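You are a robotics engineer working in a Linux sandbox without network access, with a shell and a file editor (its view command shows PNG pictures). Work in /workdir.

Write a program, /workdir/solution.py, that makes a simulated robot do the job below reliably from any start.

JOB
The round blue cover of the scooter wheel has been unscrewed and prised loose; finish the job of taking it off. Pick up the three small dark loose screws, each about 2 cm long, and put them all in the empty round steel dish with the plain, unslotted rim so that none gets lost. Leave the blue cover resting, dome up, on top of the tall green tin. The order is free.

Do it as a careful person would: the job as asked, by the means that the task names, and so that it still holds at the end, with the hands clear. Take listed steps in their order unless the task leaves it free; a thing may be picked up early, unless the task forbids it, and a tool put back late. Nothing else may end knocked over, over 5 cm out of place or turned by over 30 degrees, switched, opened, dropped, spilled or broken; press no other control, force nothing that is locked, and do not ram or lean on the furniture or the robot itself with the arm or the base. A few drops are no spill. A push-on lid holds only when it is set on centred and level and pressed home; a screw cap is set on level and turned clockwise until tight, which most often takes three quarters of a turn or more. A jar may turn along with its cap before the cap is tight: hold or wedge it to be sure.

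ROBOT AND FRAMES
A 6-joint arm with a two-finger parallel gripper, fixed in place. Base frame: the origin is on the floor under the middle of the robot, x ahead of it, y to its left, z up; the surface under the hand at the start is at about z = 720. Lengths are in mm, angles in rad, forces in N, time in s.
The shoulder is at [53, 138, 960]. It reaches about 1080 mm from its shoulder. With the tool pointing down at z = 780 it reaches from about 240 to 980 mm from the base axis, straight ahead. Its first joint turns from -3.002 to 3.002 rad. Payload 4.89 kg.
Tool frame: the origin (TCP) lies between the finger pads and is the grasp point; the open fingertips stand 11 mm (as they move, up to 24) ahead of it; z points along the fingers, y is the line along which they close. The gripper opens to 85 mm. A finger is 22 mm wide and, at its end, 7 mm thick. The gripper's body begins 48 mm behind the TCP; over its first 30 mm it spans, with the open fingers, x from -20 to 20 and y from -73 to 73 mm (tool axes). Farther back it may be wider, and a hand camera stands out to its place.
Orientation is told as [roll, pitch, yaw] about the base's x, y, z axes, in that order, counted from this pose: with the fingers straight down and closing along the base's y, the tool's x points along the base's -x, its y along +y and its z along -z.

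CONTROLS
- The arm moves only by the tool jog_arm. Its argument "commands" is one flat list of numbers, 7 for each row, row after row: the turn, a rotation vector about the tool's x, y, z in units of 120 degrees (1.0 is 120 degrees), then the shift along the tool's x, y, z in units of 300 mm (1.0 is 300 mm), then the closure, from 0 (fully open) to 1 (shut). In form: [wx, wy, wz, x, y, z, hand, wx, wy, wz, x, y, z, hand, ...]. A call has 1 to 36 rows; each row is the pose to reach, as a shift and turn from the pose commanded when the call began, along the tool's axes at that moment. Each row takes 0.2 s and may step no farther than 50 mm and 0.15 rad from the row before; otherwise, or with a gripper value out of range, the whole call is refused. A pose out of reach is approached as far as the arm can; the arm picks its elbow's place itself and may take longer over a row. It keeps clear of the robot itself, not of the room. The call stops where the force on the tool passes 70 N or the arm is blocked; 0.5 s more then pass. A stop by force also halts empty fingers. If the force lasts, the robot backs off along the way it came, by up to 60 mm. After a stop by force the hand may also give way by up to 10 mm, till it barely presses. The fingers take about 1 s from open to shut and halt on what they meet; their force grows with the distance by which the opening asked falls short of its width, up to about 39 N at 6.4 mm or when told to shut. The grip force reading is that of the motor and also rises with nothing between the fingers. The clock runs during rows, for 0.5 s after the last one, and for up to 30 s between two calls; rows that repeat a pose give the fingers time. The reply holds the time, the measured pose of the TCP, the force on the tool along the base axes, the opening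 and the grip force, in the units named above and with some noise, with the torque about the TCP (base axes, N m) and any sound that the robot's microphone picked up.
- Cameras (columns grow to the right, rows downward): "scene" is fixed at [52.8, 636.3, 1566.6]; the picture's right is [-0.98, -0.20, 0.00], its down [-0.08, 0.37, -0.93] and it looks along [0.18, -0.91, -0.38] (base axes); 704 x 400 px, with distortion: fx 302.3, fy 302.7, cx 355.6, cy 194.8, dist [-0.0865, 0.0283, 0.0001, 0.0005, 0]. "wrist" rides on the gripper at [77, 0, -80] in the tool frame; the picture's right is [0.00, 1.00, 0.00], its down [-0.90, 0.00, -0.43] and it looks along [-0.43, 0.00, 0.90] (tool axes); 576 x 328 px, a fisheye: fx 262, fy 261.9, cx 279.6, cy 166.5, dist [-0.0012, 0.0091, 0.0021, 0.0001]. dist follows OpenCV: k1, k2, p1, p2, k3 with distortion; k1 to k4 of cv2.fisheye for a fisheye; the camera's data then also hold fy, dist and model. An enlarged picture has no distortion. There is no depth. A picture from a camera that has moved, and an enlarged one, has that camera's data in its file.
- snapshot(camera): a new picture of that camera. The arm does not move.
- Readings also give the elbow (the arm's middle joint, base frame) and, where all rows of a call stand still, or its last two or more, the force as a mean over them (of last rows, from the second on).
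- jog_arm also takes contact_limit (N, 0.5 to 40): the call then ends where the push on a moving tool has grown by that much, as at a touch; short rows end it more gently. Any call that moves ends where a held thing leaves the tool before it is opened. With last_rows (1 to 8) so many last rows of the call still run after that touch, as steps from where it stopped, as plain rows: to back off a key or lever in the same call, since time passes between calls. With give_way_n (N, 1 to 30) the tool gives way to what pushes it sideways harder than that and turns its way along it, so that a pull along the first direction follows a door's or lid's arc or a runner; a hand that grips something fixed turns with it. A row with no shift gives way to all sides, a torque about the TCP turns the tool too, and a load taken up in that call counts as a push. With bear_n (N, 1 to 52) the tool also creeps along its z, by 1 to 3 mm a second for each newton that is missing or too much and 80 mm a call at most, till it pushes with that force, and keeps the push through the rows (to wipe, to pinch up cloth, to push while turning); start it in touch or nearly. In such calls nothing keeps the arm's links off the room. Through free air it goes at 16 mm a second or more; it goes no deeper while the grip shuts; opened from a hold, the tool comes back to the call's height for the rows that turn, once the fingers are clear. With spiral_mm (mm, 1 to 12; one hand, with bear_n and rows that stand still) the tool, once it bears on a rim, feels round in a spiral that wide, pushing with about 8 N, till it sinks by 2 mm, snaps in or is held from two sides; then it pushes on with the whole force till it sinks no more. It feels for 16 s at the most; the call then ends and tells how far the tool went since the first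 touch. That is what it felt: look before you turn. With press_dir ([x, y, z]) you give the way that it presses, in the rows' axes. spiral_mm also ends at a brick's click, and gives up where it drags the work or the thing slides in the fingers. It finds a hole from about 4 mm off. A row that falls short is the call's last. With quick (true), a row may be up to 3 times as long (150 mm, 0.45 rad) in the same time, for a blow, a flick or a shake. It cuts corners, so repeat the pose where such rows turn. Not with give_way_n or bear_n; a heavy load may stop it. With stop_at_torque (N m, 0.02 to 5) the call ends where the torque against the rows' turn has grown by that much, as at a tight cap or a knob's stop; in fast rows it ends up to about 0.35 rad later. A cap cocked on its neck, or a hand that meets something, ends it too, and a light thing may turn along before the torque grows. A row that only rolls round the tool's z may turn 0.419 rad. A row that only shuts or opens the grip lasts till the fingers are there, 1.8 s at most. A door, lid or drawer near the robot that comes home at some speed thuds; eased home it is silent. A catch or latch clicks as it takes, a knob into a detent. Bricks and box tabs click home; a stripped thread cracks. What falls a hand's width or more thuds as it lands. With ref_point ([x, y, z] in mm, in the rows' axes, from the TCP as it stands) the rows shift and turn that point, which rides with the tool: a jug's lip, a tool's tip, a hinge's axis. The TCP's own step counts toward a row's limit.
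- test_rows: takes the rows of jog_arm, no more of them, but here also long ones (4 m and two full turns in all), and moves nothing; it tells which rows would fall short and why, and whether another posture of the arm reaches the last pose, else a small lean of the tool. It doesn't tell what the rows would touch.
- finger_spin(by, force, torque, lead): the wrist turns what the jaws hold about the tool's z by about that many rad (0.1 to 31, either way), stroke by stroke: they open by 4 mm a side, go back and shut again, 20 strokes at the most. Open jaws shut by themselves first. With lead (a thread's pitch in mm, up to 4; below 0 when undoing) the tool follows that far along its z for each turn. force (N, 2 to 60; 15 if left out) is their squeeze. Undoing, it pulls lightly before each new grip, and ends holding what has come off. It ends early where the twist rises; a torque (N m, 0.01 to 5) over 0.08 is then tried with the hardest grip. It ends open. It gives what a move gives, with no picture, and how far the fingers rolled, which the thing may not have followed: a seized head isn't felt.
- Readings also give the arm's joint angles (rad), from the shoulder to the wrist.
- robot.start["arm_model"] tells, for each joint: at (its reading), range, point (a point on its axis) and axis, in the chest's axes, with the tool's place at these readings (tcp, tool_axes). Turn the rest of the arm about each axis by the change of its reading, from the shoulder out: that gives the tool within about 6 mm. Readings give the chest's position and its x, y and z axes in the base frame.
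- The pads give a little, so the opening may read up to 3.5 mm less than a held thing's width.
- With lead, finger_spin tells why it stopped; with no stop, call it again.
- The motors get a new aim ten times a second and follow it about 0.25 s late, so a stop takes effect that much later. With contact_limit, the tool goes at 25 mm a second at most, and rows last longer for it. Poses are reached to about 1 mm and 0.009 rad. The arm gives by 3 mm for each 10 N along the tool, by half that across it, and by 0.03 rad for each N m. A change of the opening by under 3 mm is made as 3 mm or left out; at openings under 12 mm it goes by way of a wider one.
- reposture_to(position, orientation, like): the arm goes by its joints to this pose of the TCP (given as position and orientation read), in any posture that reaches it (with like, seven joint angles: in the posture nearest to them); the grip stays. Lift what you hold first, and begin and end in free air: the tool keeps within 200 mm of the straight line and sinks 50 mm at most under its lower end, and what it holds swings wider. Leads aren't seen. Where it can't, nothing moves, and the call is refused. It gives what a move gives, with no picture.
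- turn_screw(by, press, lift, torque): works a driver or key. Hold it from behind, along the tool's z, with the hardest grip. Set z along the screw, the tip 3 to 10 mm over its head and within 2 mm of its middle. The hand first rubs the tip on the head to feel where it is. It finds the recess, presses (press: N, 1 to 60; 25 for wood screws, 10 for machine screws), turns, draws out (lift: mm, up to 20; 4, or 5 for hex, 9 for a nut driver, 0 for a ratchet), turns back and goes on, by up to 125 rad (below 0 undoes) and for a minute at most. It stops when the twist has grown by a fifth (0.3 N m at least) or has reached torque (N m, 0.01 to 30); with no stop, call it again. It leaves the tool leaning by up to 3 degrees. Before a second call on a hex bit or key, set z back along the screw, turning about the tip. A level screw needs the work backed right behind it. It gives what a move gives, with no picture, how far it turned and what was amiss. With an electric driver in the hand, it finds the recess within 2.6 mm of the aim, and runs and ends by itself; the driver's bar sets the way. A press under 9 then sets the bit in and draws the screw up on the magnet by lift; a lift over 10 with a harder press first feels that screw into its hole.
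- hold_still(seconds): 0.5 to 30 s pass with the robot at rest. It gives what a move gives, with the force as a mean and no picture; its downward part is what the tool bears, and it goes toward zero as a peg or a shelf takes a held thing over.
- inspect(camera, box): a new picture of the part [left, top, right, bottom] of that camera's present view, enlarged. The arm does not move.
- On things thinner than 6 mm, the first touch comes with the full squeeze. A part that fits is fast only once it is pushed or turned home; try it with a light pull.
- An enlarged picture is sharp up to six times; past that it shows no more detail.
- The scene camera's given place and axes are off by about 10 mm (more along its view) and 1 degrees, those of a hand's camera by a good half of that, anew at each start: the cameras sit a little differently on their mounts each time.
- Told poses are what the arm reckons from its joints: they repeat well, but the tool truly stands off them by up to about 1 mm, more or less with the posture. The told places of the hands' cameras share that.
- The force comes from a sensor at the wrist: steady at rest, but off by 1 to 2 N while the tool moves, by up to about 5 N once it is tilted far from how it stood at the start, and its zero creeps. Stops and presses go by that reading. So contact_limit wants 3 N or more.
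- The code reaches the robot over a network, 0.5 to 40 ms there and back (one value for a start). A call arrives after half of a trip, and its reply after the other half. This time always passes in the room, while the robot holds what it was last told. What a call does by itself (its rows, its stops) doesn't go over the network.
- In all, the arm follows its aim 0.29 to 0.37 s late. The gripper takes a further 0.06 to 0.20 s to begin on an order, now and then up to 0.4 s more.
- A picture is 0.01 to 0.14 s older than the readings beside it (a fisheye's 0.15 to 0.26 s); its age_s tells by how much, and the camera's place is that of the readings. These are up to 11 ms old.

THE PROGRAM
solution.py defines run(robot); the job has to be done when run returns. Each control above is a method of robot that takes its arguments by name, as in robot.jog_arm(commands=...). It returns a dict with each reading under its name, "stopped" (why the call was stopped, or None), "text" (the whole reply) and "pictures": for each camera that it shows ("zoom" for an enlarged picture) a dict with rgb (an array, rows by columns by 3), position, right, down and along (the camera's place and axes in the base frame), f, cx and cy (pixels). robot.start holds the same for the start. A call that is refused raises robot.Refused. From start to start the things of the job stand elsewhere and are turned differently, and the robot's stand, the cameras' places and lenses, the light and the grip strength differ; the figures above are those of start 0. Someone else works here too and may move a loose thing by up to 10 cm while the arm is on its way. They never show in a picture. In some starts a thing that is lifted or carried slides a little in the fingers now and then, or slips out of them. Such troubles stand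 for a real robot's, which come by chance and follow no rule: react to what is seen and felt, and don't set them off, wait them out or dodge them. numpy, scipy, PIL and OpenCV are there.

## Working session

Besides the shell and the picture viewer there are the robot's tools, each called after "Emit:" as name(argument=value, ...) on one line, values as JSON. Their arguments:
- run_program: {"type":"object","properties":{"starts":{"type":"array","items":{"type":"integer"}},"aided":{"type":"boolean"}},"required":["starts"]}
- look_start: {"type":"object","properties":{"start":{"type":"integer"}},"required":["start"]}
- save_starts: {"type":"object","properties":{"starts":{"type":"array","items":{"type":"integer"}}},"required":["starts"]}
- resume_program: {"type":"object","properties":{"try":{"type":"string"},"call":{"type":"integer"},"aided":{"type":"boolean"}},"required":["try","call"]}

Start 0 reads:
time: 0.0
position: [537.3, 158.8, 1082.6]
orientation: [0.0, 0.0, 0.0]
ft_force: [0.0, 0.0, 0.0]
moment: [0.0, 0.0, 0.0]
finger_gap: 85.1
grasp_force: 0.0
joint angles: [0.052, -0.005, 0.0, 1.731, 1.726, 1.571, 0.051]
elbow: [57.0, 6.9, 1385.0]
chest position: [-0.1, 0.1, 959.8]
chest axes: [[1.0, -0.0002, 0.0], [0.0002, 1.0, 0.0], [0.0, 0.0, 1.0]]
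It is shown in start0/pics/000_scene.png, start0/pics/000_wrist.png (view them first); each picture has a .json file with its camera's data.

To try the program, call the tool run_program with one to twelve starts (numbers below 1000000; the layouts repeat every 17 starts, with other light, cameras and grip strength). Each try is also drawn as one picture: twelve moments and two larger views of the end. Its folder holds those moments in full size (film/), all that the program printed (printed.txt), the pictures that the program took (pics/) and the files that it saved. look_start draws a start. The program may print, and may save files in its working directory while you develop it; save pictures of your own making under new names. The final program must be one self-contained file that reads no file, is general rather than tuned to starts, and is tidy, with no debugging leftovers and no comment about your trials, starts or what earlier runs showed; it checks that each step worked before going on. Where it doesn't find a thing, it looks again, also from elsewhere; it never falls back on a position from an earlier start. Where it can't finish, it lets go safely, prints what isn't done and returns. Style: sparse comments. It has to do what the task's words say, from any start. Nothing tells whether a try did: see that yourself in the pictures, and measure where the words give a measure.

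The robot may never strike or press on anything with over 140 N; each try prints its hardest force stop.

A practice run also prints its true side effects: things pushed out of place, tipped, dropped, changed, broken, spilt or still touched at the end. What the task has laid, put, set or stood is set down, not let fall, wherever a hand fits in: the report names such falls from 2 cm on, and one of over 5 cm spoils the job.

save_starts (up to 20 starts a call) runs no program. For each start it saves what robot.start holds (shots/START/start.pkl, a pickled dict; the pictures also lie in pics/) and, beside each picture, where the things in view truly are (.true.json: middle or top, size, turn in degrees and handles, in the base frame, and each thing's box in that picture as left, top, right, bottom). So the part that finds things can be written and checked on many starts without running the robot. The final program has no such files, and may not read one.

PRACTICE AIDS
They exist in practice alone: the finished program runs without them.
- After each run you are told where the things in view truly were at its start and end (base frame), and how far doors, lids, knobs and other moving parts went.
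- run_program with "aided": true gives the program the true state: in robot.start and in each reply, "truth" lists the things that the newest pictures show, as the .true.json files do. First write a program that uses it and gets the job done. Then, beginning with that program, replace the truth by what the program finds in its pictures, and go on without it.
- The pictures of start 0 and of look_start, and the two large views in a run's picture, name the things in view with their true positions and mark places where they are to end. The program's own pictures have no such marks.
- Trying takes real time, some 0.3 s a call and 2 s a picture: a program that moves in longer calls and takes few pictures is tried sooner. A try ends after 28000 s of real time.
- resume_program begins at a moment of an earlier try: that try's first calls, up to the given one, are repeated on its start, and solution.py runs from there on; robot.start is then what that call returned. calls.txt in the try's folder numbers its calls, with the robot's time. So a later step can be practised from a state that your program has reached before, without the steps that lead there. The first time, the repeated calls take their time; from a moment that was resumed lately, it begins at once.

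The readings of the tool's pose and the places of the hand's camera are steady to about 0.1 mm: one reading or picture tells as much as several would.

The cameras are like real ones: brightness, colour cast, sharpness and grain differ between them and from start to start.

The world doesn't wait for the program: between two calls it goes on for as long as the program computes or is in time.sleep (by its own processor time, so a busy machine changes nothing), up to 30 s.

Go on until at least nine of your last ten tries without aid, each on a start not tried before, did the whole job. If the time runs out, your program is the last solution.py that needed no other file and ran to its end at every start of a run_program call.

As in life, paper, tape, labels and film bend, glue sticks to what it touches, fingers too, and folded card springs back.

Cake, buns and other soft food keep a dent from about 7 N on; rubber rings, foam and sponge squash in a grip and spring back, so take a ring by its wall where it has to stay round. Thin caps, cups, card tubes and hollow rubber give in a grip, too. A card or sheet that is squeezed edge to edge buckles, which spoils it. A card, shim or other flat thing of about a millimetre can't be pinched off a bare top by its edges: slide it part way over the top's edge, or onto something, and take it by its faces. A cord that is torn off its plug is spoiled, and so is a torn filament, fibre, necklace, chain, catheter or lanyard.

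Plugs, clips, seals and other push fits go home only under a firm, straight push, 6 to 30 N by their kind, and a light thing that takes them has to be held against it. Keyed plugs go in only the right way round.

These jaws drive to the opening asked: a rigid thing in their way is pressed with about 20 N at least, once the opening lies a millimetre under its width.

```bash
cd /workdir; ls -laR . | head -50; cat start0/pics/*.json; nproc; python3 -c "import cv2,scipy,numpy;print(cv2.__version__,scipy.__version__,numpy.__version__)"
```

```text
.:
total 16
drwxr-xr-x  4 agent agent 4096 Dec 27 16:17 .
drwxr-xr-x 22 root  root  4096 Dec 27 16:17 ..
drwxr-xr-x  2 agent agent 4096 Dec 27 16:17 pics
drwxr-xr-x  3 agent agent 4096 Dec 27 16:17 start0

./pics:
total 8
drwxr-xr-x 2 agent agent 4096 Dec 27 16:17 .
drwxr-xr-x 4 agent agent 4096 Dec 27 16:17 ..

./start0:
total 12
drwxr-xr-x 3 agent agent 4096 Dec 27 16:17 .
drwxr-xr-x 4 agent agent 4096 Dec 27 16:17 ..
drwxr-xr-x 2 agent agent 4096 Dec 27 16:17 pics

./start0/pics:
total 672
drwxr-xr-x 2 agent agent   4096 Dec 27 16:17 .
drwxr-xr-x 3 agent agent   4096 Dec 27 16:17 ..
-rw-r--r-- 1 agent agent    271 Jan  1  1970 000_scene.json
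-rw-r--r-- 1 agent agent 422405 Jan  1  1970 000_scene.png
-rw-r--r-- 1 agent agent    268 Jan  1  1970 000_wrist.json
-rw-r--r-- 1 agent agent 244884 Jan  1  1970 000_wrist.png
{"position": [52.8, 636.3, 1566.6], "right": [-0.98, -0.1988, 0.0], "down": [-0.0752, 0.3709, -0.9256], "along": [0.184, -0.9072, -0.3784], "f": 302.3, "cx": 355.6, "cy": 194.8, "fy": 302.7, "dist": [-0.0865, 0.0283, 0.0001, 0.0005, 0], "model": "radial", "age_s": 0.133}{"position": [461.0, 158.6, 1162.4], "right": [0.0003, 1.0, 0.0018], "down": [0.9027, -0.001, 0.4301], "along": [0.4301, 0.0015, -0.9027], "f": 262.0, "cx": 279.6, "cy": 166.5, "fy": 261.9, "dist": [-0.0012, 0.0091, 0.0021, 0.0001], "model": "fisheye", "age_s": 0.188}2
4.12.0 1.16.1 2.3.5
```

View /workdir/start0/pics/000_scene.png

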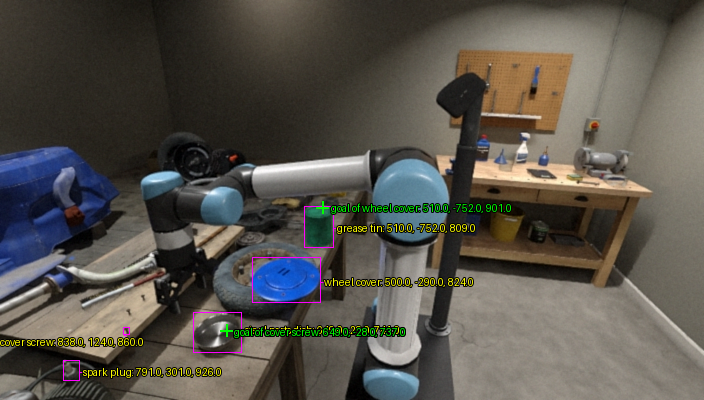

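View /workdir/start0/pics/000_wrist.png

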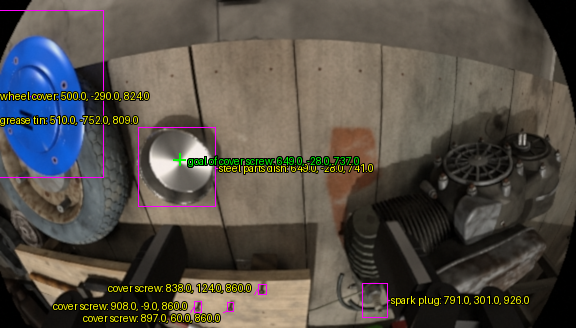

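Emit:
save_starts(starts=[0,1,2,3,4,5,6,7,8,9,10,11,12,13,14,15,16])

```text
shots/0: start.pkl, pics/000_scene.true.json, pics/000_wrist.true.json
shots/1: start.pkl, pics/000_scene.true.json, pics/000_wrist.true.json
shots/2: start.pkl, pics/000_scene.true.json, pics/000_wrist.true.json
shots/3: start.pkl, pics/000_scene.true.json, pics/000_wrist.true.json
shots/4: start.pkl, pics/000_scene.true.json, pics/000_wrist.true.json
shots/5: start.pkl, pics/000_scene.true.json, pics/000_wrist.true.json
shots/6: start.pkl, pics/000_scene.true.json, pics/000_wrist.true.json
shots/7: start.pkl, pics/000_scene.true.json, pics/000_wrist.true.json
shots/8: start.pkl, pics/000_scene.true.json, pics/000_wrist.true.json
shots/9: start.pkl, pics/000_scene.true.json, pics/000_wrist.true.json
shots/10: start.pkl, pics/000_scene.true.json, pics/000_wrist.true.json
shots/11: start.pkl, pics/000_scene.true.json, pics/000_wrist.true.json
shots/12: start.pkl, pics/000_scene.true.json, pics/000_wrist.true.json
shots/13: start.pkl, pics/000_scene.true.json, pics/000_wrist.true.json
shots/14: start.pkl, pics/000_scene.true.json, pics/000_wrist.true.json
shots/15: start.pkl, pics/000_scene.true.json, pics/000_wrist.true.json
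shots/16: start.pkl, pics/000_scene.true.json, pics/000_wrist.true.json
```

```bash
cd /workdir; ls -R shots/0; cat shots/0/pics/*.true.json; python3 -c "
import pickle
d=pickle.load(open('shots/0/start.pkl','rb'))
for k,v in d.items():
    if k=='pictures':
        for c,p in v.items():
            print(c,{a:(b if a!='rgb' else b.shape) for a,b in p.items()})
    else: print(k,repr(v))
"
```

```text
shots/0:
pics
start.pkl

shots/0/pics:
000_scene.json
000_scene.png
000_scene.true.json
000_wrist.json
000_wrist.png
000_wrist.true.json
{"time_s": 0.0, "things": [{"name": "cover screw", "centre": [908.0, -9.0, 860.0], "size": [12.0, 12.0, 20.0], "yaw": 138.0, "tilt": 0, "foot_top_z": [850.0, 870.0]}, {"name": "steel parts dish", "centre": [649.0, -28.0, 741.0], "size": [150.0, 146.0, 42.0], "yaw": -17.0, "tilt": 0, "foot_top_z": [720.0, 762.0], "box": [193, 312, 241, 352]}, {"name": "cover screw", "centre": [897.0, 60.0, 860.0], "size": [12.0, 12.0, 20.0], "yaw": -153.0, "tilt": 0, "foot_top_z": [850.0, 870.0]}, {"name": "cover screw", "centre": [838.0, 124.0, 860.0], "size": [12.0, 12.0, 20.0], "yaw": -54.0, "tilt": 0, "foot_top_z": [850.0, 870.0], "box": [123, 327, 129, 334]}, {"name": "wheel cover", "centre": [500.0, -290.0, 824.0], "size": [267.0, 267.0, 20.0], "yaw": -90.0, "tilt": 2, "foot_top_z": [809.0, 839.0], "box": [252, 257, 320, 302]}, {"name": "grease tin", "centre": [510.0, -752.0, 809.0], "size": [154.0, 154.0, 178.0], "yaw": -175.0, "tilt": 0, "foot_top_z": [720.0, 898.0], "box": [304, 206, 333, 247]}, {"name": "spark plug", "centre": [791.0, 301.0, 926.0], "size": [24.0, 21.0, 64.0], "yaw": -90.0, "tilt": 0, "foot_top_z": [894.0, 957.0], "box": [63, 360, 79, 380]}]}{"time_s": 0.0, "things": [{"name": "cover screw", "centre": [908.0, -9.0, 860.0], "size":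 [12.0, 12.0, 20.0], "yaw": 138.0, "tilt": 0, "foot_top_z": [850.0, 870.0], "box": [194, 301, 201, 312]}, {"name": "steel parts dish", "centre": [649.0, -28.0, 741.0], "size": [150.0, 146.0, 42.0], "yaw": -17.0, "tilt": 0, "foot_top_z": [720.0, 762.0], "box": [138, 127, 215, 206]}, {"name": "cover screw", "centre": [897.0, 60.0, 860.0], "size": [12.0, 12.0, 20.0], "yaw": -153.0, "tilt": 0, "foot_top_z": [850.0, 870.0], "box": [227, 302, 233, 311]}, {"name": "cover screw", "centre": [838.0, 124.0, 860.0], "size": [12.0, 12.0, 20.0], "yaw": -54.0, "tilt": 0, "foot_top_z": [850.0, 870.0], "box": [258, 284, 266, 294]}, {"name": "wheel cover", "centre": [500.0, -290.0, 824.0], "size": [267.0, 267.0, 20.0], "yaw": -90.0, "tilt": 2, "foot_top_z": [809.0, 839.0], "box": [-9, 10, 103, 177]}, {"name": "grease tin", "centre": [510.0, -752.0, 809.0], "size": [154.0, 154.0, 178.0], "yaw": -175.0, "tilt": 0, "foot_top_z": [720.0, 898.0], "box": [-23, 103, -8, 151]}, {"name": "spark plug", "centre": [791.0, 301.0, 926.0], "size": [24.0, 21.0, 64.0], "yaw": -90.0, "tilt": 0, "foot_top_z": [894.0, 957.0], "box": [362, 283, 387, 317]}]}stopped None
text 'time: 0.0\nposition: [537.3, 158.8, 1082.6]\norientation: [0.0, 0.0, 0.0]\nft_force: [0.0, 0.0, 0.0]\nmoment: [0.0, 0.0, 0.0]\nfinger_gap: 85.1\ngrasp_force: 0.0\njoint angles: [0.052, -0.005, 0.0, 1.731, 1.726, 1.571, 0.051]\nelbow: [57.0, 6.9, 1385.0]\nchest position: [-0.1, 0.1, 959.8]\nchest axes: [[1.0, -0.0002, 0.0], [0.0002, 1.0, 0.0], [0.0, 0.0, 1.0]]'
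time 0.0
position [537.3, 158.8, 1082.6]
orientation [0.0, 0.0, 0.0]
ft_force [0.0, 0.0, 0.0]
moment [0.0, 0.0, 0.0]
finger_gap 85.1
grasp_force 0.0
joint angles [0.052, -0.005, 0.0, 1.731, 1.726, 1.571, 0.051]
elbow [57.0, 6.9, 1385.0]
chest position [-0.1, 0.1, 959.8]
chest axes [[1.0, -0.0002, 0.0], [0.0002, 1.0, 0.0], [0.0, 0.0, 1.0]]
scene {'position': array([  52.8,  636.3, 1566.6]), 'right': array([-0.98  , -0.1988,  0.    ]), 'down': array([-0.0752,  0.3709, -0.9256]), 'along': array([ 0.184 , -0.9072, -0.3784]), 'f': 302.3, 'cx': 355.6, 'cy': 194.8, 'fy': 302.7, 'dist': array([-0.0865,  0.0283,  0.0001,  0.0005,  0.    ]), 'model': 'radial', 'age_s': 0.133, 'rgb': (400, 704, 3)}
wrist {'position': array([ 461. ,  158.6, 1162.4]), 'right': array([3.0e-04, 1.0e+00, 1.8e-03]), 'down': array([ 0.9027, -0.001 ,  0.4301]), 'along': array([ 0.4301,  0.0015, -0.9027]), 'f': 262.0, 'cx': 279.6, 'cy': 166.5, 'fy': 261.9, 'dist': array([-0.0012,  0.0091,  0.0021,  0.0001]), 'model': 'fisheye', 'age_s': 0.188, 'rgb': (328, 576, 3)}
arm_model {'at': [0.05166, -0.00593, 0.0, 1.73137, 1.72578, 1.57062, 0.05149], 'range': [[-2.96706, 2.96706], [-1.65806, 1.95477], [0.0, 0.0], [0.03491, 2.86234], [-1.15192, 4.76475], [-2.96706, 2.96706], [-3.05433, 3.05433]], 'point': [[60.0, 0.0, 0.0], [52.9, 137.8, 0.0], [52.9, 137.8, 0.0], [57.2, 6.9, 425.0], [444.0, 26.9, 364.6], [437.4, 153.7, 364.6], [537.3, 158.9, 264.7]], 'axis': [[0.0, 0.0, 1.0], [-0.0516, 0.9987, 0.0], [0.0, 0.0, 0.0], [-0.0516, 0.9987, 0.0], [0.0516, -0.9987, 0.0], [-0.9987, -0.0516, -0.0004], [0.0004, 0.0001, -1.0]], 'slides': [False, False, False, False, False, False, False], 'tcp': [537.4, 158.9, 122.6], 'tool_axes': [[-1.0, -0.0002, -0.0004], [-0.0002, 1.0, 0.0001], [0.0004, 0.0001, -1.0]]}
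```

```bash
cd /workdir; mkdir -p v; python3 -c "
import pickle,cv2,numpy as np
for g in range(3):
    rows=[]
    for s in range(g*6,min(17,g*6+6)):
        d=pickle.load(open(f'shots/{s}/start.pkl','rb'))
        a=d['pictures']['scene']['rgb'];b=d['pictures']['wrist']['rgb']
        print(s,a.shape,b.shape,d['position'],d['orientation'],d['pictures']['scene']['position'],d['pictures']['scene']['along'],d['pictures']['wrist']['position'],d['pictures']['wrist']['f'],d['pictures']['wrist']['model'],d['chest position'] if 'chest position' in d else None)
        r=np.zeros((400,1280,3),np.uint8);r[:a.shape[0],:a.shape[1]]=a;r[:b.shape[0],704:704+b.shape[1]]=b
        cv2.putText(r,str(s),(720,380),0,1,(255,255,0),2)
        rows.append(r)
    for h in range(2):
        cv2.imwrite(f'v/m{g*2+h}.png',np.vstack(rows[h*3:h*3+3])[...,::-1])
"
```

```text
0 (400, 704, 3) (328, 576, 3) [537.3, 158.8, 1082.6] [0.0, 0.0, 0.0] [  52.8  636.3 1566.6] [ 0.184  -0.9072 -0.3784] [ 461.   158.6 1162.4] 262.0 fisheye [-0.1, 0.1, 959.8]
1 (400, 704, 3) (328, 576, 3) [481.4, 205.2, 1091.5] [0.0, 0.0, 0.0] [  57.6  644.9 1560.4] [ 0.5026 -0.3398 -0.7949] [ 404.   205.2 1171.2] 262.0 fisheye [-0.1, -0.1, 959.9]
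2 (400, 704, 3) (328, 576, 3) [558.5, 50.9, 1143.3] [0.0, -0.002, 0.0] [ 229.  -496.9 1400.7] [ 0.5956  0.202  -0.7774] [ 481.    51.4 1223.3] 262.0 fisheye [-0.0, -0.2, 959.9]
3 (400, 704, 3) (328, 576, 3) [521.7, 204.3, 1105.6] [0.0, 0.0, -0.001] [ 228.8 -647.8 1400.3] [ 0.5823  0.145  -0.7999] [ 444.6  204.4 1185.4] 262.0 fisheye [-0.1, -0.1, 959.9]
4 (400, 704, 3) (328, 576, 3) [560.0, -11.2, 1058.7] [0.0, 0.002, 0.0] [  53.5  638.6 1403.2] [ 0.2332 -0.7602 -0.6064] [ 482.5  -11.4 1138.7] 262.0 fisheye [-0.0, 0.2, 960.0]
5 (400, 704, 3) (328, 576, 3) [542.2, -70.0, 1137.0] [0.0, 0.0, -0.002] [ 404.2 -496.4 1558.4] [ 0.2801  0.2423 -0.9289] [ 465.7  -69.4 1216.9] 262.0 fisheye [-0.1, -0.2, 960.2]
6 (400, 704, 3) (328, 576, 3) [503.1, 230.9, 1079.0] [0.0, 0.002, 0.0] [  61.3 -649.3 1562.4] [ 0.7492  0.0469 -0.6607] [ 428.5  231.3 1153.5] 262.0 fisheye [0.1, 0.1, 959.9]
7 (400, 704, 3) (328, 576, 3) [560.3, -5.5, 1071.4] [0.0, 0.0, 0.0] [ 218.1  637.4 1564.3] [-0.1281 -0.8348 -0.5354] [ 483.1   -5.6 1151. ] 262.0 fisheye [0.1, -0.1, 959.9]
8 (400, 704, 3) (328, 576, 3) [386.7, -370.3, 1058.6] [0.0, 0.0, 0.0] [ 409.8 -649.7 1400.9] [ 0.6505  0.0188 -0.7593] [ 309.7 -370.8 1138.4] 262.0 fisheye [0.2, 0.0, 959.8]
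9 (400, 704, 3) (328, 576, 3) [548.7, 115.2, 1095.9] [0.0, -0.002, 0.002] [  58.   639.5 1405. ] [ 0.5303 -0.6924 -0.4892] [ 471.   115.5 1175.5] 262.0 fisheye [0.2, -0.0, 960.1]
10 (400, 704, 3) (328, 576, 3) [599.7, 7.1, 1113.5] [0.0, 0.0, 0.0] [ 225.2 -642.8 1560.2] [ 0.3481  0.4778 -0.8066] [ 522.5    6.5 1193.4] 262.0 fisheye [0.1, 0.1, 960.0]
11 (400, 704, 3) (328, 576, 3) [595.6, -218.3, 1050.6] [0.0, 0.0, 0.0] [ 408.3  639.5 1405.4] [ 0.5545 -0.6943 -0.4588] [ 518.  -218.2 1130.3] 262.0 fisheye [0.0, 0.1, 959.9]
12 (400, 704, 3) (328, 576, 3) [361.3, -415.0, 1117.3] [0.0, 0.0, 0.0] [ 407.4  489.3 1404.8] [ 0.4904 -0.7098 -0.5056] [ 284.2 -415.5 1197.1] 262.0 fisheye [0.0, -0.1, 960.1]
13 (400, 704, 3) (328, 576, 3) [483.2, 369.4, 1054.4] [0.0, 0.002, 0.0] [ 218.7 -643.8 1558.7] [-0.0898  0.414  -0.9058] [ 406.6  369.5 1134.6] 262.0 fisheye [0.1, 0.1, 960.0]
14 (400, 704, 3) (328, 576, 3) [378.4, -400.5, 1075.4] [0.0, 0.002, 0.0] [ 405.6  638.8 1404. ] [ 0.3748 -0.7463 -0.55  ] [ 301.  -400.8 1155.3] 262.0 fisheye [-0.0, -0.1, 959.9]
15 (400, 704, 3) (328, 576, 3) [460.6, -253.1, 1097.6] [0.0, -0.001, -0.002] [ 407.2  642.8 1561.2] [ 0.4728 -0.4792 -0.7395] [ 382.9 -252.9 1177.5] 262.0 fisheye [0.0, 0.0, 960.1]
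16 (400, 704, 3) (328, 576, 3) [453.7, -388.7, 1068.6] [0.0, 0.0, 0.0] [ 219.9  637.4 1404.1] [-0.0088 -0.8366 -0.5477] [ 376.8 -389.3 1148.4] 262.0 fisheye [-0.1, -0.1, 959.8]
```

View /workdir/v/m0.png

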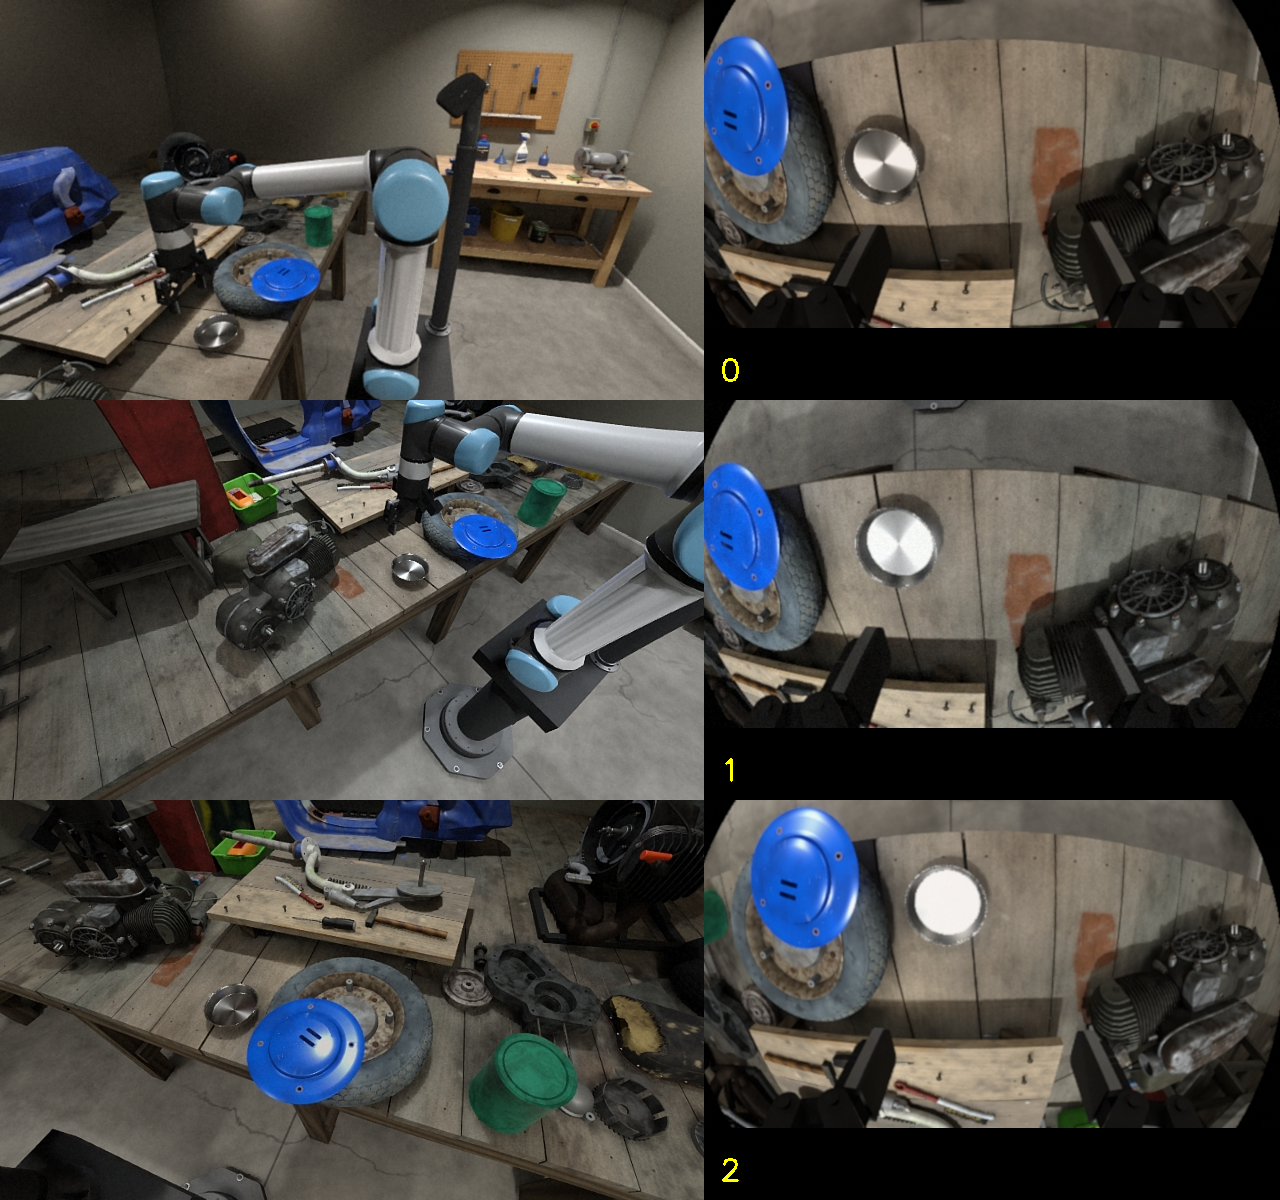

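View /workdir/v/m1.png

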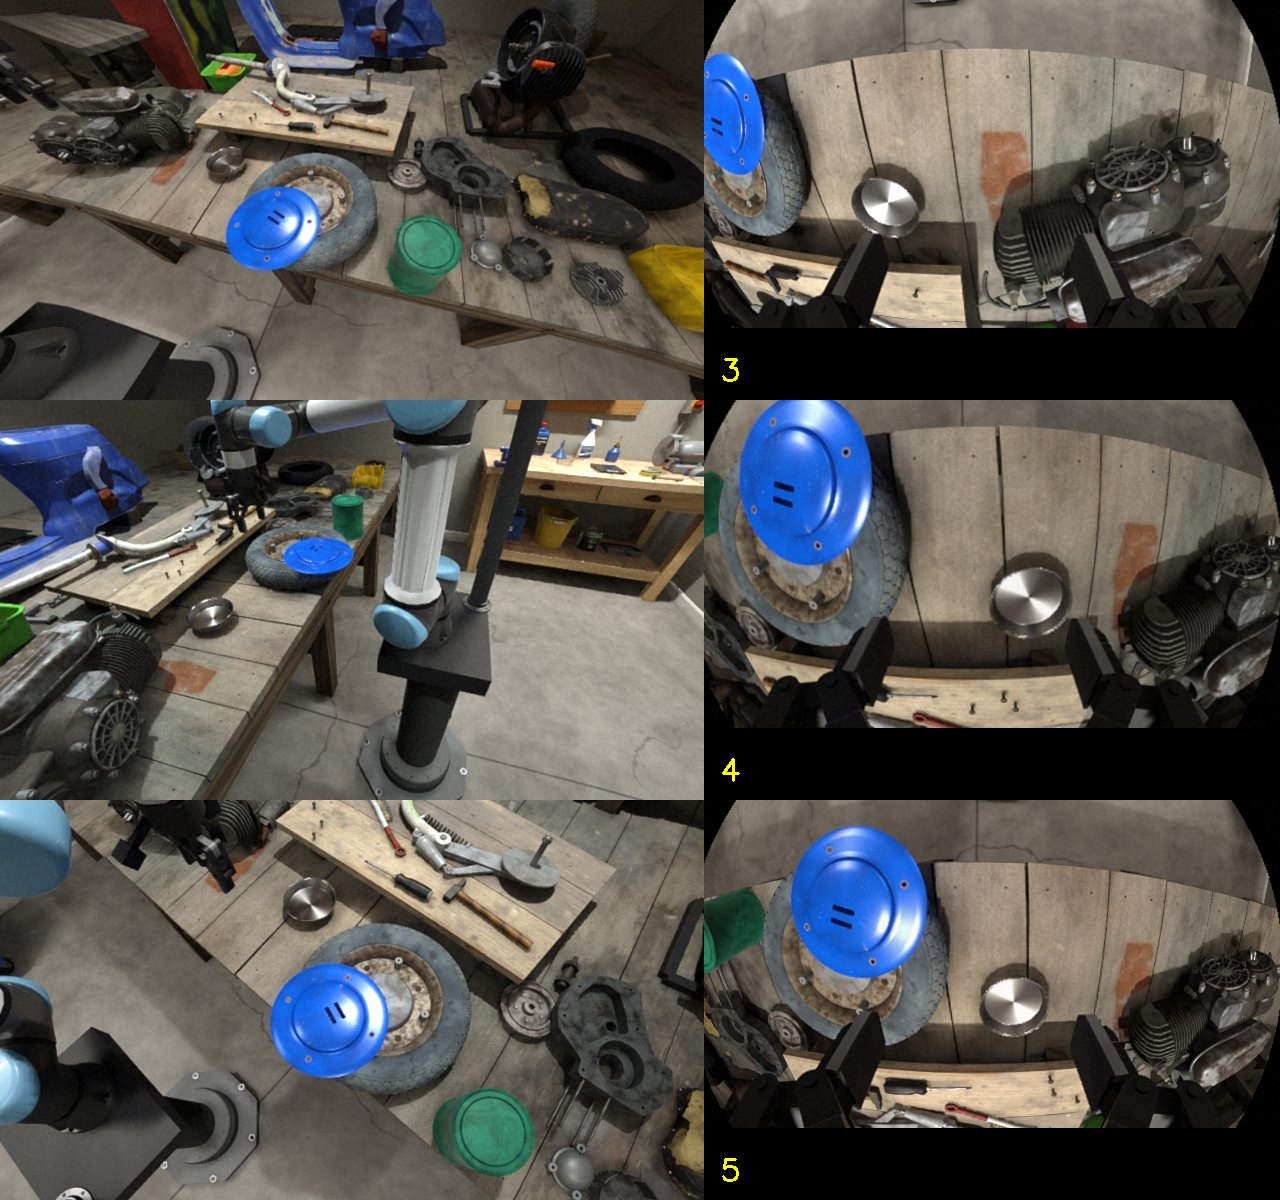

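View /workdir/v/m2.png

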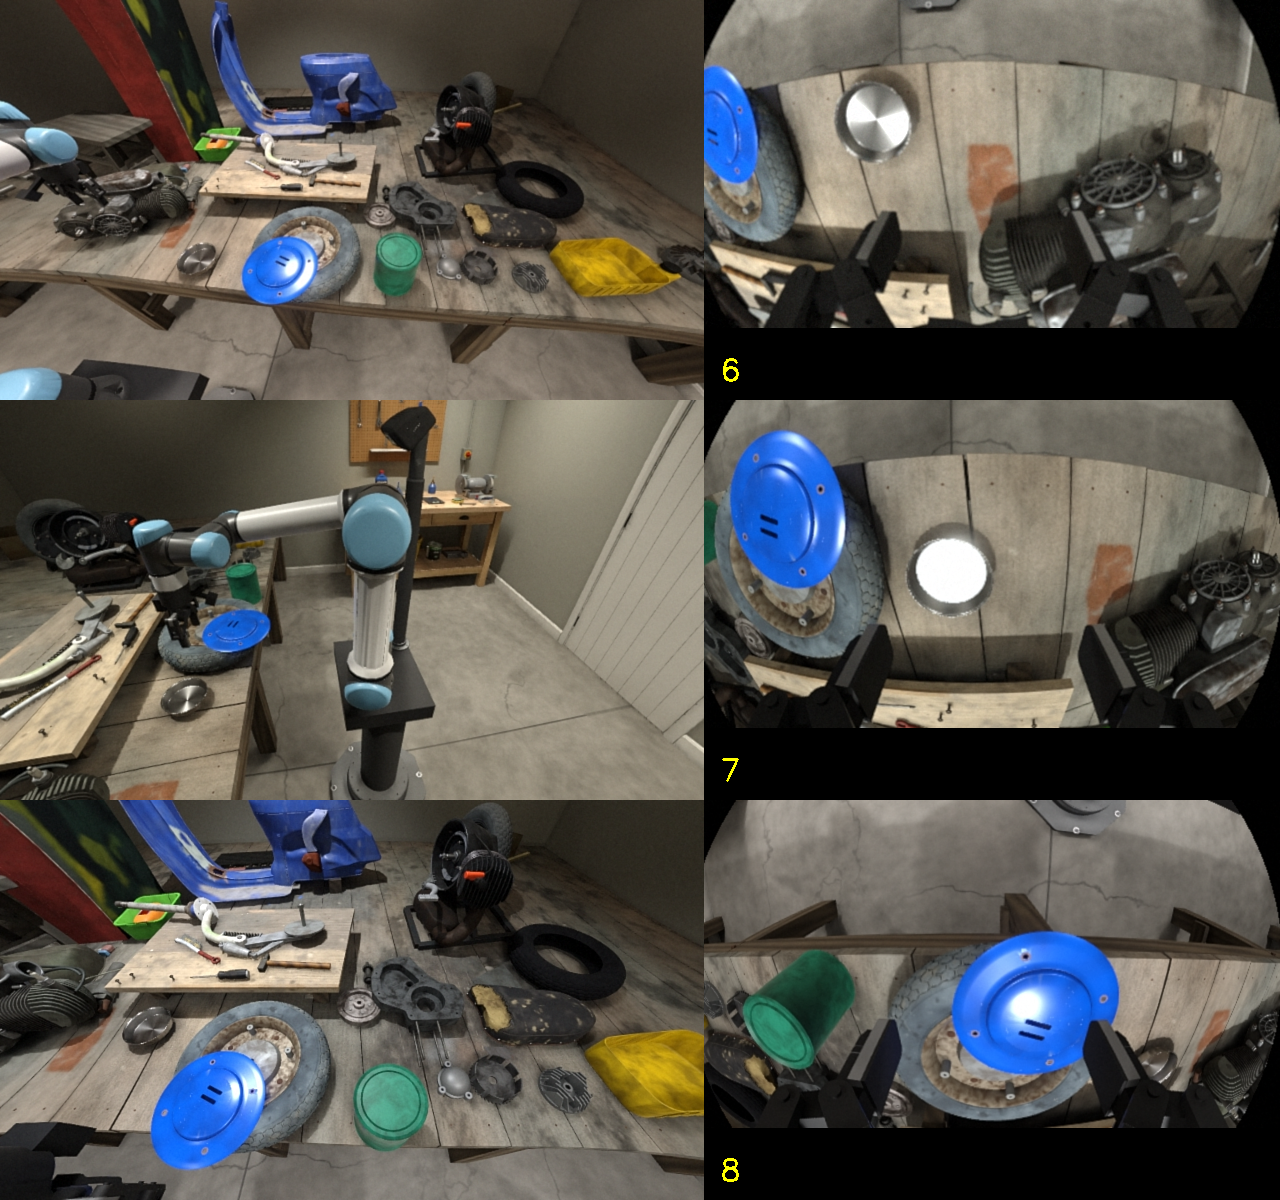

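```bash
cd /workdir; python3 -c "
import json
for s in range(17):
    T={}
    for c in ['scene','wrist']:
        for t in json.load(open(f'shots/{s}/pics/000_{c}.true.json'))['things']:
            T[(t['name'],tuple(t['centre']))]=t
    print(s)
    for k in sorted(T):
        t=T[k];print('   ',t['name'],t['centre'],t['size'],t['yaw'],t['tilt'],t['foot_top_z'],{a:b for a,b in t.items() if a not in ('name','centre','size','yaw','tilt','foot_top_z','box')} or '')
"
```

```text
0
    cover screw [838.0, 124.0, 860.0] [12.0, 12.0, 20.0] -54.0 0 [850.0, 870.0] 
    cover screw [897.0, 60.0, 860.0] [12.0, 12.0, 20.0] -153.0 0 [850.0, 870.0] 
    cover screw [908.0, -9.0, 860.0] [12.0, 12.0, 20.0] 138.0 0 [850.0, 870.0] 
    grease tin [510.0, -752.0, 809.0] [154.0, 154.0, 178.0] -175.0 0 [720.0, 898.0] 
    spark plug [791.0, 301.0, 926.0] [24.0, 21.0, 64.0] -90.0 0 [894.0, 957.0] 
    steel parts dish [649.0, -28.0, 741.0] [150.0, 146.0, 42.0] -17.0 0 [720.0, 762.0] 
    wheel cover [500.0, -290.0, 824.0] [267.0, 267.0, 20.0] -90.0 2 [809.0, 839.0] 
1
    cover screw [859.0, 134.0, 860.0] [12.0, 12.0, 20.0] -165.0 0 [850.0, 870.0] 
    cover screw [863.0, 184.0, 860.0] [12.0, 12.0, 20.0] -118.0 0 [850.0, 870.0] 
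    cover screw [900.0, 47.0, 860.0] [12.0, 12.0, 20.0] 107.0 0 [850.0, 870.0] 
    grease tin [511.0, -729.0, 809.0] [154.0, 154.0, 178.0] 96.0 0 [720.0, 898.0] 
    spark plug [791.0, 301.0, 926.0] [24.0, 21.0, 64.0] -90.0 0 [894.0, 957.0] 
    steel parts dish [569.0, 51.0, 741.0] [150.0, 146.0, 42.0] 177.0 0 [720.0, 762.0] 
    wheel cover [500.0, -290.0, 824.0] [267.0, 267.0, 20.0] -90.0 2 [809.0, 839.0] 
2
    grease tin [549.0, -753.0, 809.0] [154.0, 154.0, 178.0] -1.0 0 [720.0, 898.0] 
    spark plug [791.0, 301.0, 926.0] [24.0, 21.0, 64.0] -90.0 0 [894.0, 957.0] 
    steel parts dish [578.0, -19.0, 741.0] [150.0, 146.0, 42.0] 87.0 0 [720.0, 762.0] 
    wheel cover [500.0, -290.0, 824.0] [267.0, 267.0, 20.0] -90.0 2 [809.0, 839.0] 
3
    cover screw [879.0, 66.0, 860.0] [12.0, 12.0, 20.0] -97.0 0 [850.0, 870.0] 
    grease tin [505.0, -755.0, 809.0] [154.0, 154.0, 178.0] -92.0 0 [720.0, 898.0] 
    old engine [836.0, 444.0, 852.0] [566.0, 553.0, 263.0] -90.0 0 [720.0, 984.0] 
    spark plug [791.0, 251.0, 926.0] [24.0, 21.0, 64.0] -90.0 0 [894.0, 957.0] 
    steel parts dish [741.0, -1.0, 741.0] [150.0, 146.0, 42.0] 24.0 0 [720.0, 762.0] 
    wheel cover [500.0, -340.0, 824.0] [267.0, 267.0, 20.0] -90.0 2 [809.0, 839.0] 
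4
    cover screw [869.0, 27.0, 860.0] [12.0, 12.0, 20.0] 151.0 0 [850.0, 870.0] 
    cover screw [901.0, 51.0, 860.0] [12.0, 12.0, 20.0] 117.0 0 [850.0, 870.0] 
    cover screw [909.0, -29.0, 860.0] [12.0, 12.0, 20.0] -22.0 0 [850.0, 870.0] 
    grease tin [507.0, -672.0, 809.0] [154.0, 154.0, 178.0] 179.0 0 [720.0, 898.0] 
    screwdriver [874.0, -185.0, 865.0] [34.0, 30.0, 198.0] 6.0 90 [850.0, 880.0] 
    spark plug [791.0, 301.0, 926.0] [24.0, 21.0, 64.0] -90.0 0 [894.0, 957.0] 
    steel parts dish [739.0, 76.0, 741.0] [150.0, 146.0, 42.0] -174.0 0 [720.0, 762.0] 
    wheel cover [500.0, -290.0, 824.0] [267.0, 267.0, 20.0] -90.0 2 [809.0, 839.0] 
5
    grease tin [568.0, -685.0, 809.0] [154.0, 154.0, 178.0] -2.0 0 [720.0, 898.0] 
    steel parts dish [783.0, 1.0, 741.0] [150.0, 146.0, 42.0] -69.0 0 [720.0, 762.0] 
    wheel cover [550.0, -290.0, 824.0] [267.0, 267.0, 20.0] -90.0 2 [809.0, 839.0] 
6
    cover screw [834.0, 120.0, 860.0] [12.0, 12.0, 20.0] -133.0 0 [850.0, 870.0] 
    cover screw [855.0, 72.0, 860.0] [12.0, 12.0, 20.0] 110.0 0 [850.0, 870.0] 
    cover screw [909.0, 101.0, 860.0] [12.0, 12.0, 20.0] 148.0 0 [850.0, 870.0] 
    grease tin [550.0, -750.0, 809.0] [154.0, 154.0, 178.0] -90.0 0 [720.0, 898.0] 
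    old engine [836.0, 444.0, 852.0] [566.0, 553.0, 263.0] -90.0 0 [720.0, 984.0] 
    spark plug [791.0, 251.0, 926.0] [24.0, 21.0, 64.0] -90.0 0 [894.0, 957.0] 
    steel parts dish [535.0, 33.0, 741.0] [150.0, 146.0, 42.0] 78.0 0 [720.0, 762.0] 
    wheel cover [500.0, -340.0, 824.0] [267.0, 267.0, 20.0] -90.0 2 [809.0, 839.0] 
7
    cover screw [919.0, -74.0, 860.0] [12.0, 12.0, 20.0] -176.0 0 [850.0, 870.0] 
    cover screw [953.0, -94.0, 860.0] [12.0, 12.0, 20.0] -115.0 0 [850.0, 870.0] 
    cover screw [978.0, 95.0, 860.0] [12.0, 12.0, 20.0] 61.0 0 [850.0, 870.0] 
    grease tin [578.0, -715.0, 809.0] [154.0, 154.0, 178.0] 92.0 0 [720.0, 898.0] 
    spark plug [841.0, 251.0, 926.0] [24.0, 21.0, 64.0] -90.0 0 [894.0, 957.0] 
    steel parts dish [694.0, -67.0, 741.0] [150.0, 146.0, 42.0] 4.0 0 [720.0, 762.0] 
    wheel cover [550.0, -340.0, 824.0] [267.0, 267.0, 20.0] -90.0 2 [809.0, 839.0] 
8
    cover screw [893.0, 161.0, 860.0] [12.0, 12.0, 20.0] -134.0 0 [850.0, 870.0] 
    grease tin [554.0, -713.0, 809.0] [154.0, 154.0, 178.0] -9.0 0 [720.0, 898.0] 
    scooter wheel [670.0, -350.0, 767.0] [434.0, 434.0, 94.0] -90.0 0 [720.0, 814.0] 
    steel parts dish [793.0, 65.0, 741.0] [150.0, 146.0, 42.0] 161.0 0 [720.0, 762.0] 
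    wheel cover [550.0, -290.0, 824.0] [267.0, 267.0, 20.0] -90.0 2 [809.0, 839.0] 
9
    cover screw [813.0, -2.0, 860.0] [12.0, 12.0, 20.0] 73.0 0 [850.0, 870.0] 
    cover screw [895.0, 85.0, 860.0] [12.0, 12.0, 20.0] 18.0 0 [850.0, 870.0] 
    grease tin [498.0, -768.0, 809.0] [154.0, 154.0, 178.0] 177.0 0 [720.0, 898.0] 
    spark plug [741.0, 251.0, 926.0] [24.0, 21.0, 64.0] -90.0 0 [894.0, 957.0] 
    steel parts dish [710.0, -62.0, 741.0] [150.0, 146.0, 42.0] -7.0 0 [720.0, 762.0] 
    wheel cover [450.0, -340.0, 824.0] [267.0, 267.0, 20.0] -90.0 2 [809.0, 839.0] 
10
    grease tin [578.0, -764.0, 809.0] [154.0, 154.0, 178.0] -160.0 0 [720.0, 898.0] 
    spark plug [841.0, 251.0, 926.0] [24.0, 21.0, 64.0] -90.0 0 [894.0, 957.0] 
    steel parts dish [621.0, -19.0, 741.0] [150.0, 146.0, 42.0] 167.0 0 [720.0, 762.0] 
    wheel cover [550.0, -340.0, 824.0] [267.0, 267.0, 20.0] -90.0 2 [809.0, 839.0] 
11
    cover screw [854.0, 145.0, 860.0] [12.0, 12.0, 20.0] -171.0 0 [850.0, 870.0] 
    grease tin [521.0, -637.0, 809.0] [154.0, 154.0, 178.0] 37.0 0 [720.0, 898.0] 
    hammer [935.0, -377.0, 861.0] [237.0, 77.0, 22.0] -93.0 0 [850.0, 872.0] 
    scooter wheel [620.0, -300.0, 767.0] [434.0, 434.0, 94.0] -90.0 0 [720.0, 814.0] 
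    screwdriver [874.0, -135.0, 865.0] [34.0, 30.0, 198.0] 6.0 90 [850.0, 880.0] 
    steel parts dish [737.0, 51.0, 741.0] [150.0, 146.0, 42.0] -180.0 0 [720.0, 762.0] 
    wheel cover [500.0, -240.0, 824.0] [267.0, 267.0, 20.0] -90.0 2 [809.0, 839.0] 
12
    grease tin [513.0, -722.0, 809.0] [154.0, 154.0, 178.0] 12.0 0 [720.0, 898.0] 
    scooter wheel [620.0, -350.0, 767.0] [434.0, 434.0, 94.0] -90.0 0 [720.0, 814.0] 
    steel parts dish [740.0, 63.0, 741.0] [150.0, 146.0, 42.0] 117.0 0 [720.0, 762.0] 
    wheel cover [500.0, -290.0, 824.0] [267.0, 267.0, 20.0] -90.0 2 [809.0, 839.0] 
13
    cover screw [871.0, 128.0, 860.0] [12.0, 12.0, 20.0] 147.0 0 [850.0, 870.0] 
    cover screw [906.0, 175.0, 860.0] [12.0, 12.0, 20.0] -95.0 0 [850.0, 870.0] 
    cover screw [907.0, 145.0, 860.0] [12.0, 12.0, 20.0] 43.0 0 [850.0, 870.0] 
    grease tin [528.0, -648.0, 809.0] [154.0, 154.0, 178.0] 0.0 0 [720.0, 898.0] 
    old engine [836.0, 544.0, 852.0] [566.0, 553.0, 263.0] -90.0 0 [720.0, 984.0] 
    spark plug [791.0, 351.0, 926.0] [24.0, 21.0, 64.0] -90.0 0 [894.0, 957.0] 
    steel parts dish [707.0, 115.0, 741.0] [150.0, 146.0, 42.0] -71.0 0 [720.0, 762.0] 
    wheel cover [500.0, -240.0, 824.0] [267.0, 267.0, 20.0] -90.0 2 [809.0, 839.0] 
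14
    grease tin [556.0, -733.0, 809.0] [154.0, 154.0, 178.0] -88.0 0 [720.0, 898.0] 
    scooter wheel [670.0, -400.0, 767.0] [434.0, 434.0, 94.0] -90.0 0 [720.0, 814.0] 
    steel parts dish [709.0, 11.0, 741.0] [150.0, 146.0, 42.0] -4.0 0 [720.0, 762.0] 
    wheel cover [550.0, -340.0, 824.0] [267.0, 267.0, 20.0] -90.0 2 [809.0, 839.0] 
15
    grease tin [516.0, -649.0, 809.0] [154.0, 154.0, 178.0] -91.0 0 [720.0, 898.0] 
    scooter wheel [620.0, -300.0, 767.0] [434.0, 434.0, 94.0] -90.0 0 [720.0, 814.0] 
    steel parts dish [555.0, 118.0, 741.0] [150.0, 146.0, 42.0] 126.0 0 [720.0, 762.0] 
    wheel cover [500.0, -240.0, 824.0] [267.0, 267.0, 20.0] -90.0 2 [809.0, 839.0] 
16
    cover screw [855.0, 46.0, 860.0] [12.0, 12.0, 20.0] 11.0 0 [850.0, 870.0] 
    cover screw [868.0, -19.0, 860.0] [12.0, 12.0, 20.0] 65.0 0 [850.0, 870.0] 
    cover screw [940.0, 137.0, 860.0] [12.0, 12.0, 20.0] 62.0 0 [850.0, 870.0] 
    grease tin [509.0, -691.0, 809.0] [154.0, 154.0, 178.0] 89.0 0 [720.0, 898.0] 
    scooter wheel [620.0, -350.0, 767.0] [434.0, 434.0, 94.0] -90.0 0 [720.0, 814.0] 
    steel parts dish [646.0, -2.0, 741.0] [150.0, 146.0, 42.0] -94.0 0 [720.0, 762.0] 
    wheel cover [500.0, -290.0, 824.0] [267.0, 267.0, 20.0] -90.0 2 [809.0, 839.0] 
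```

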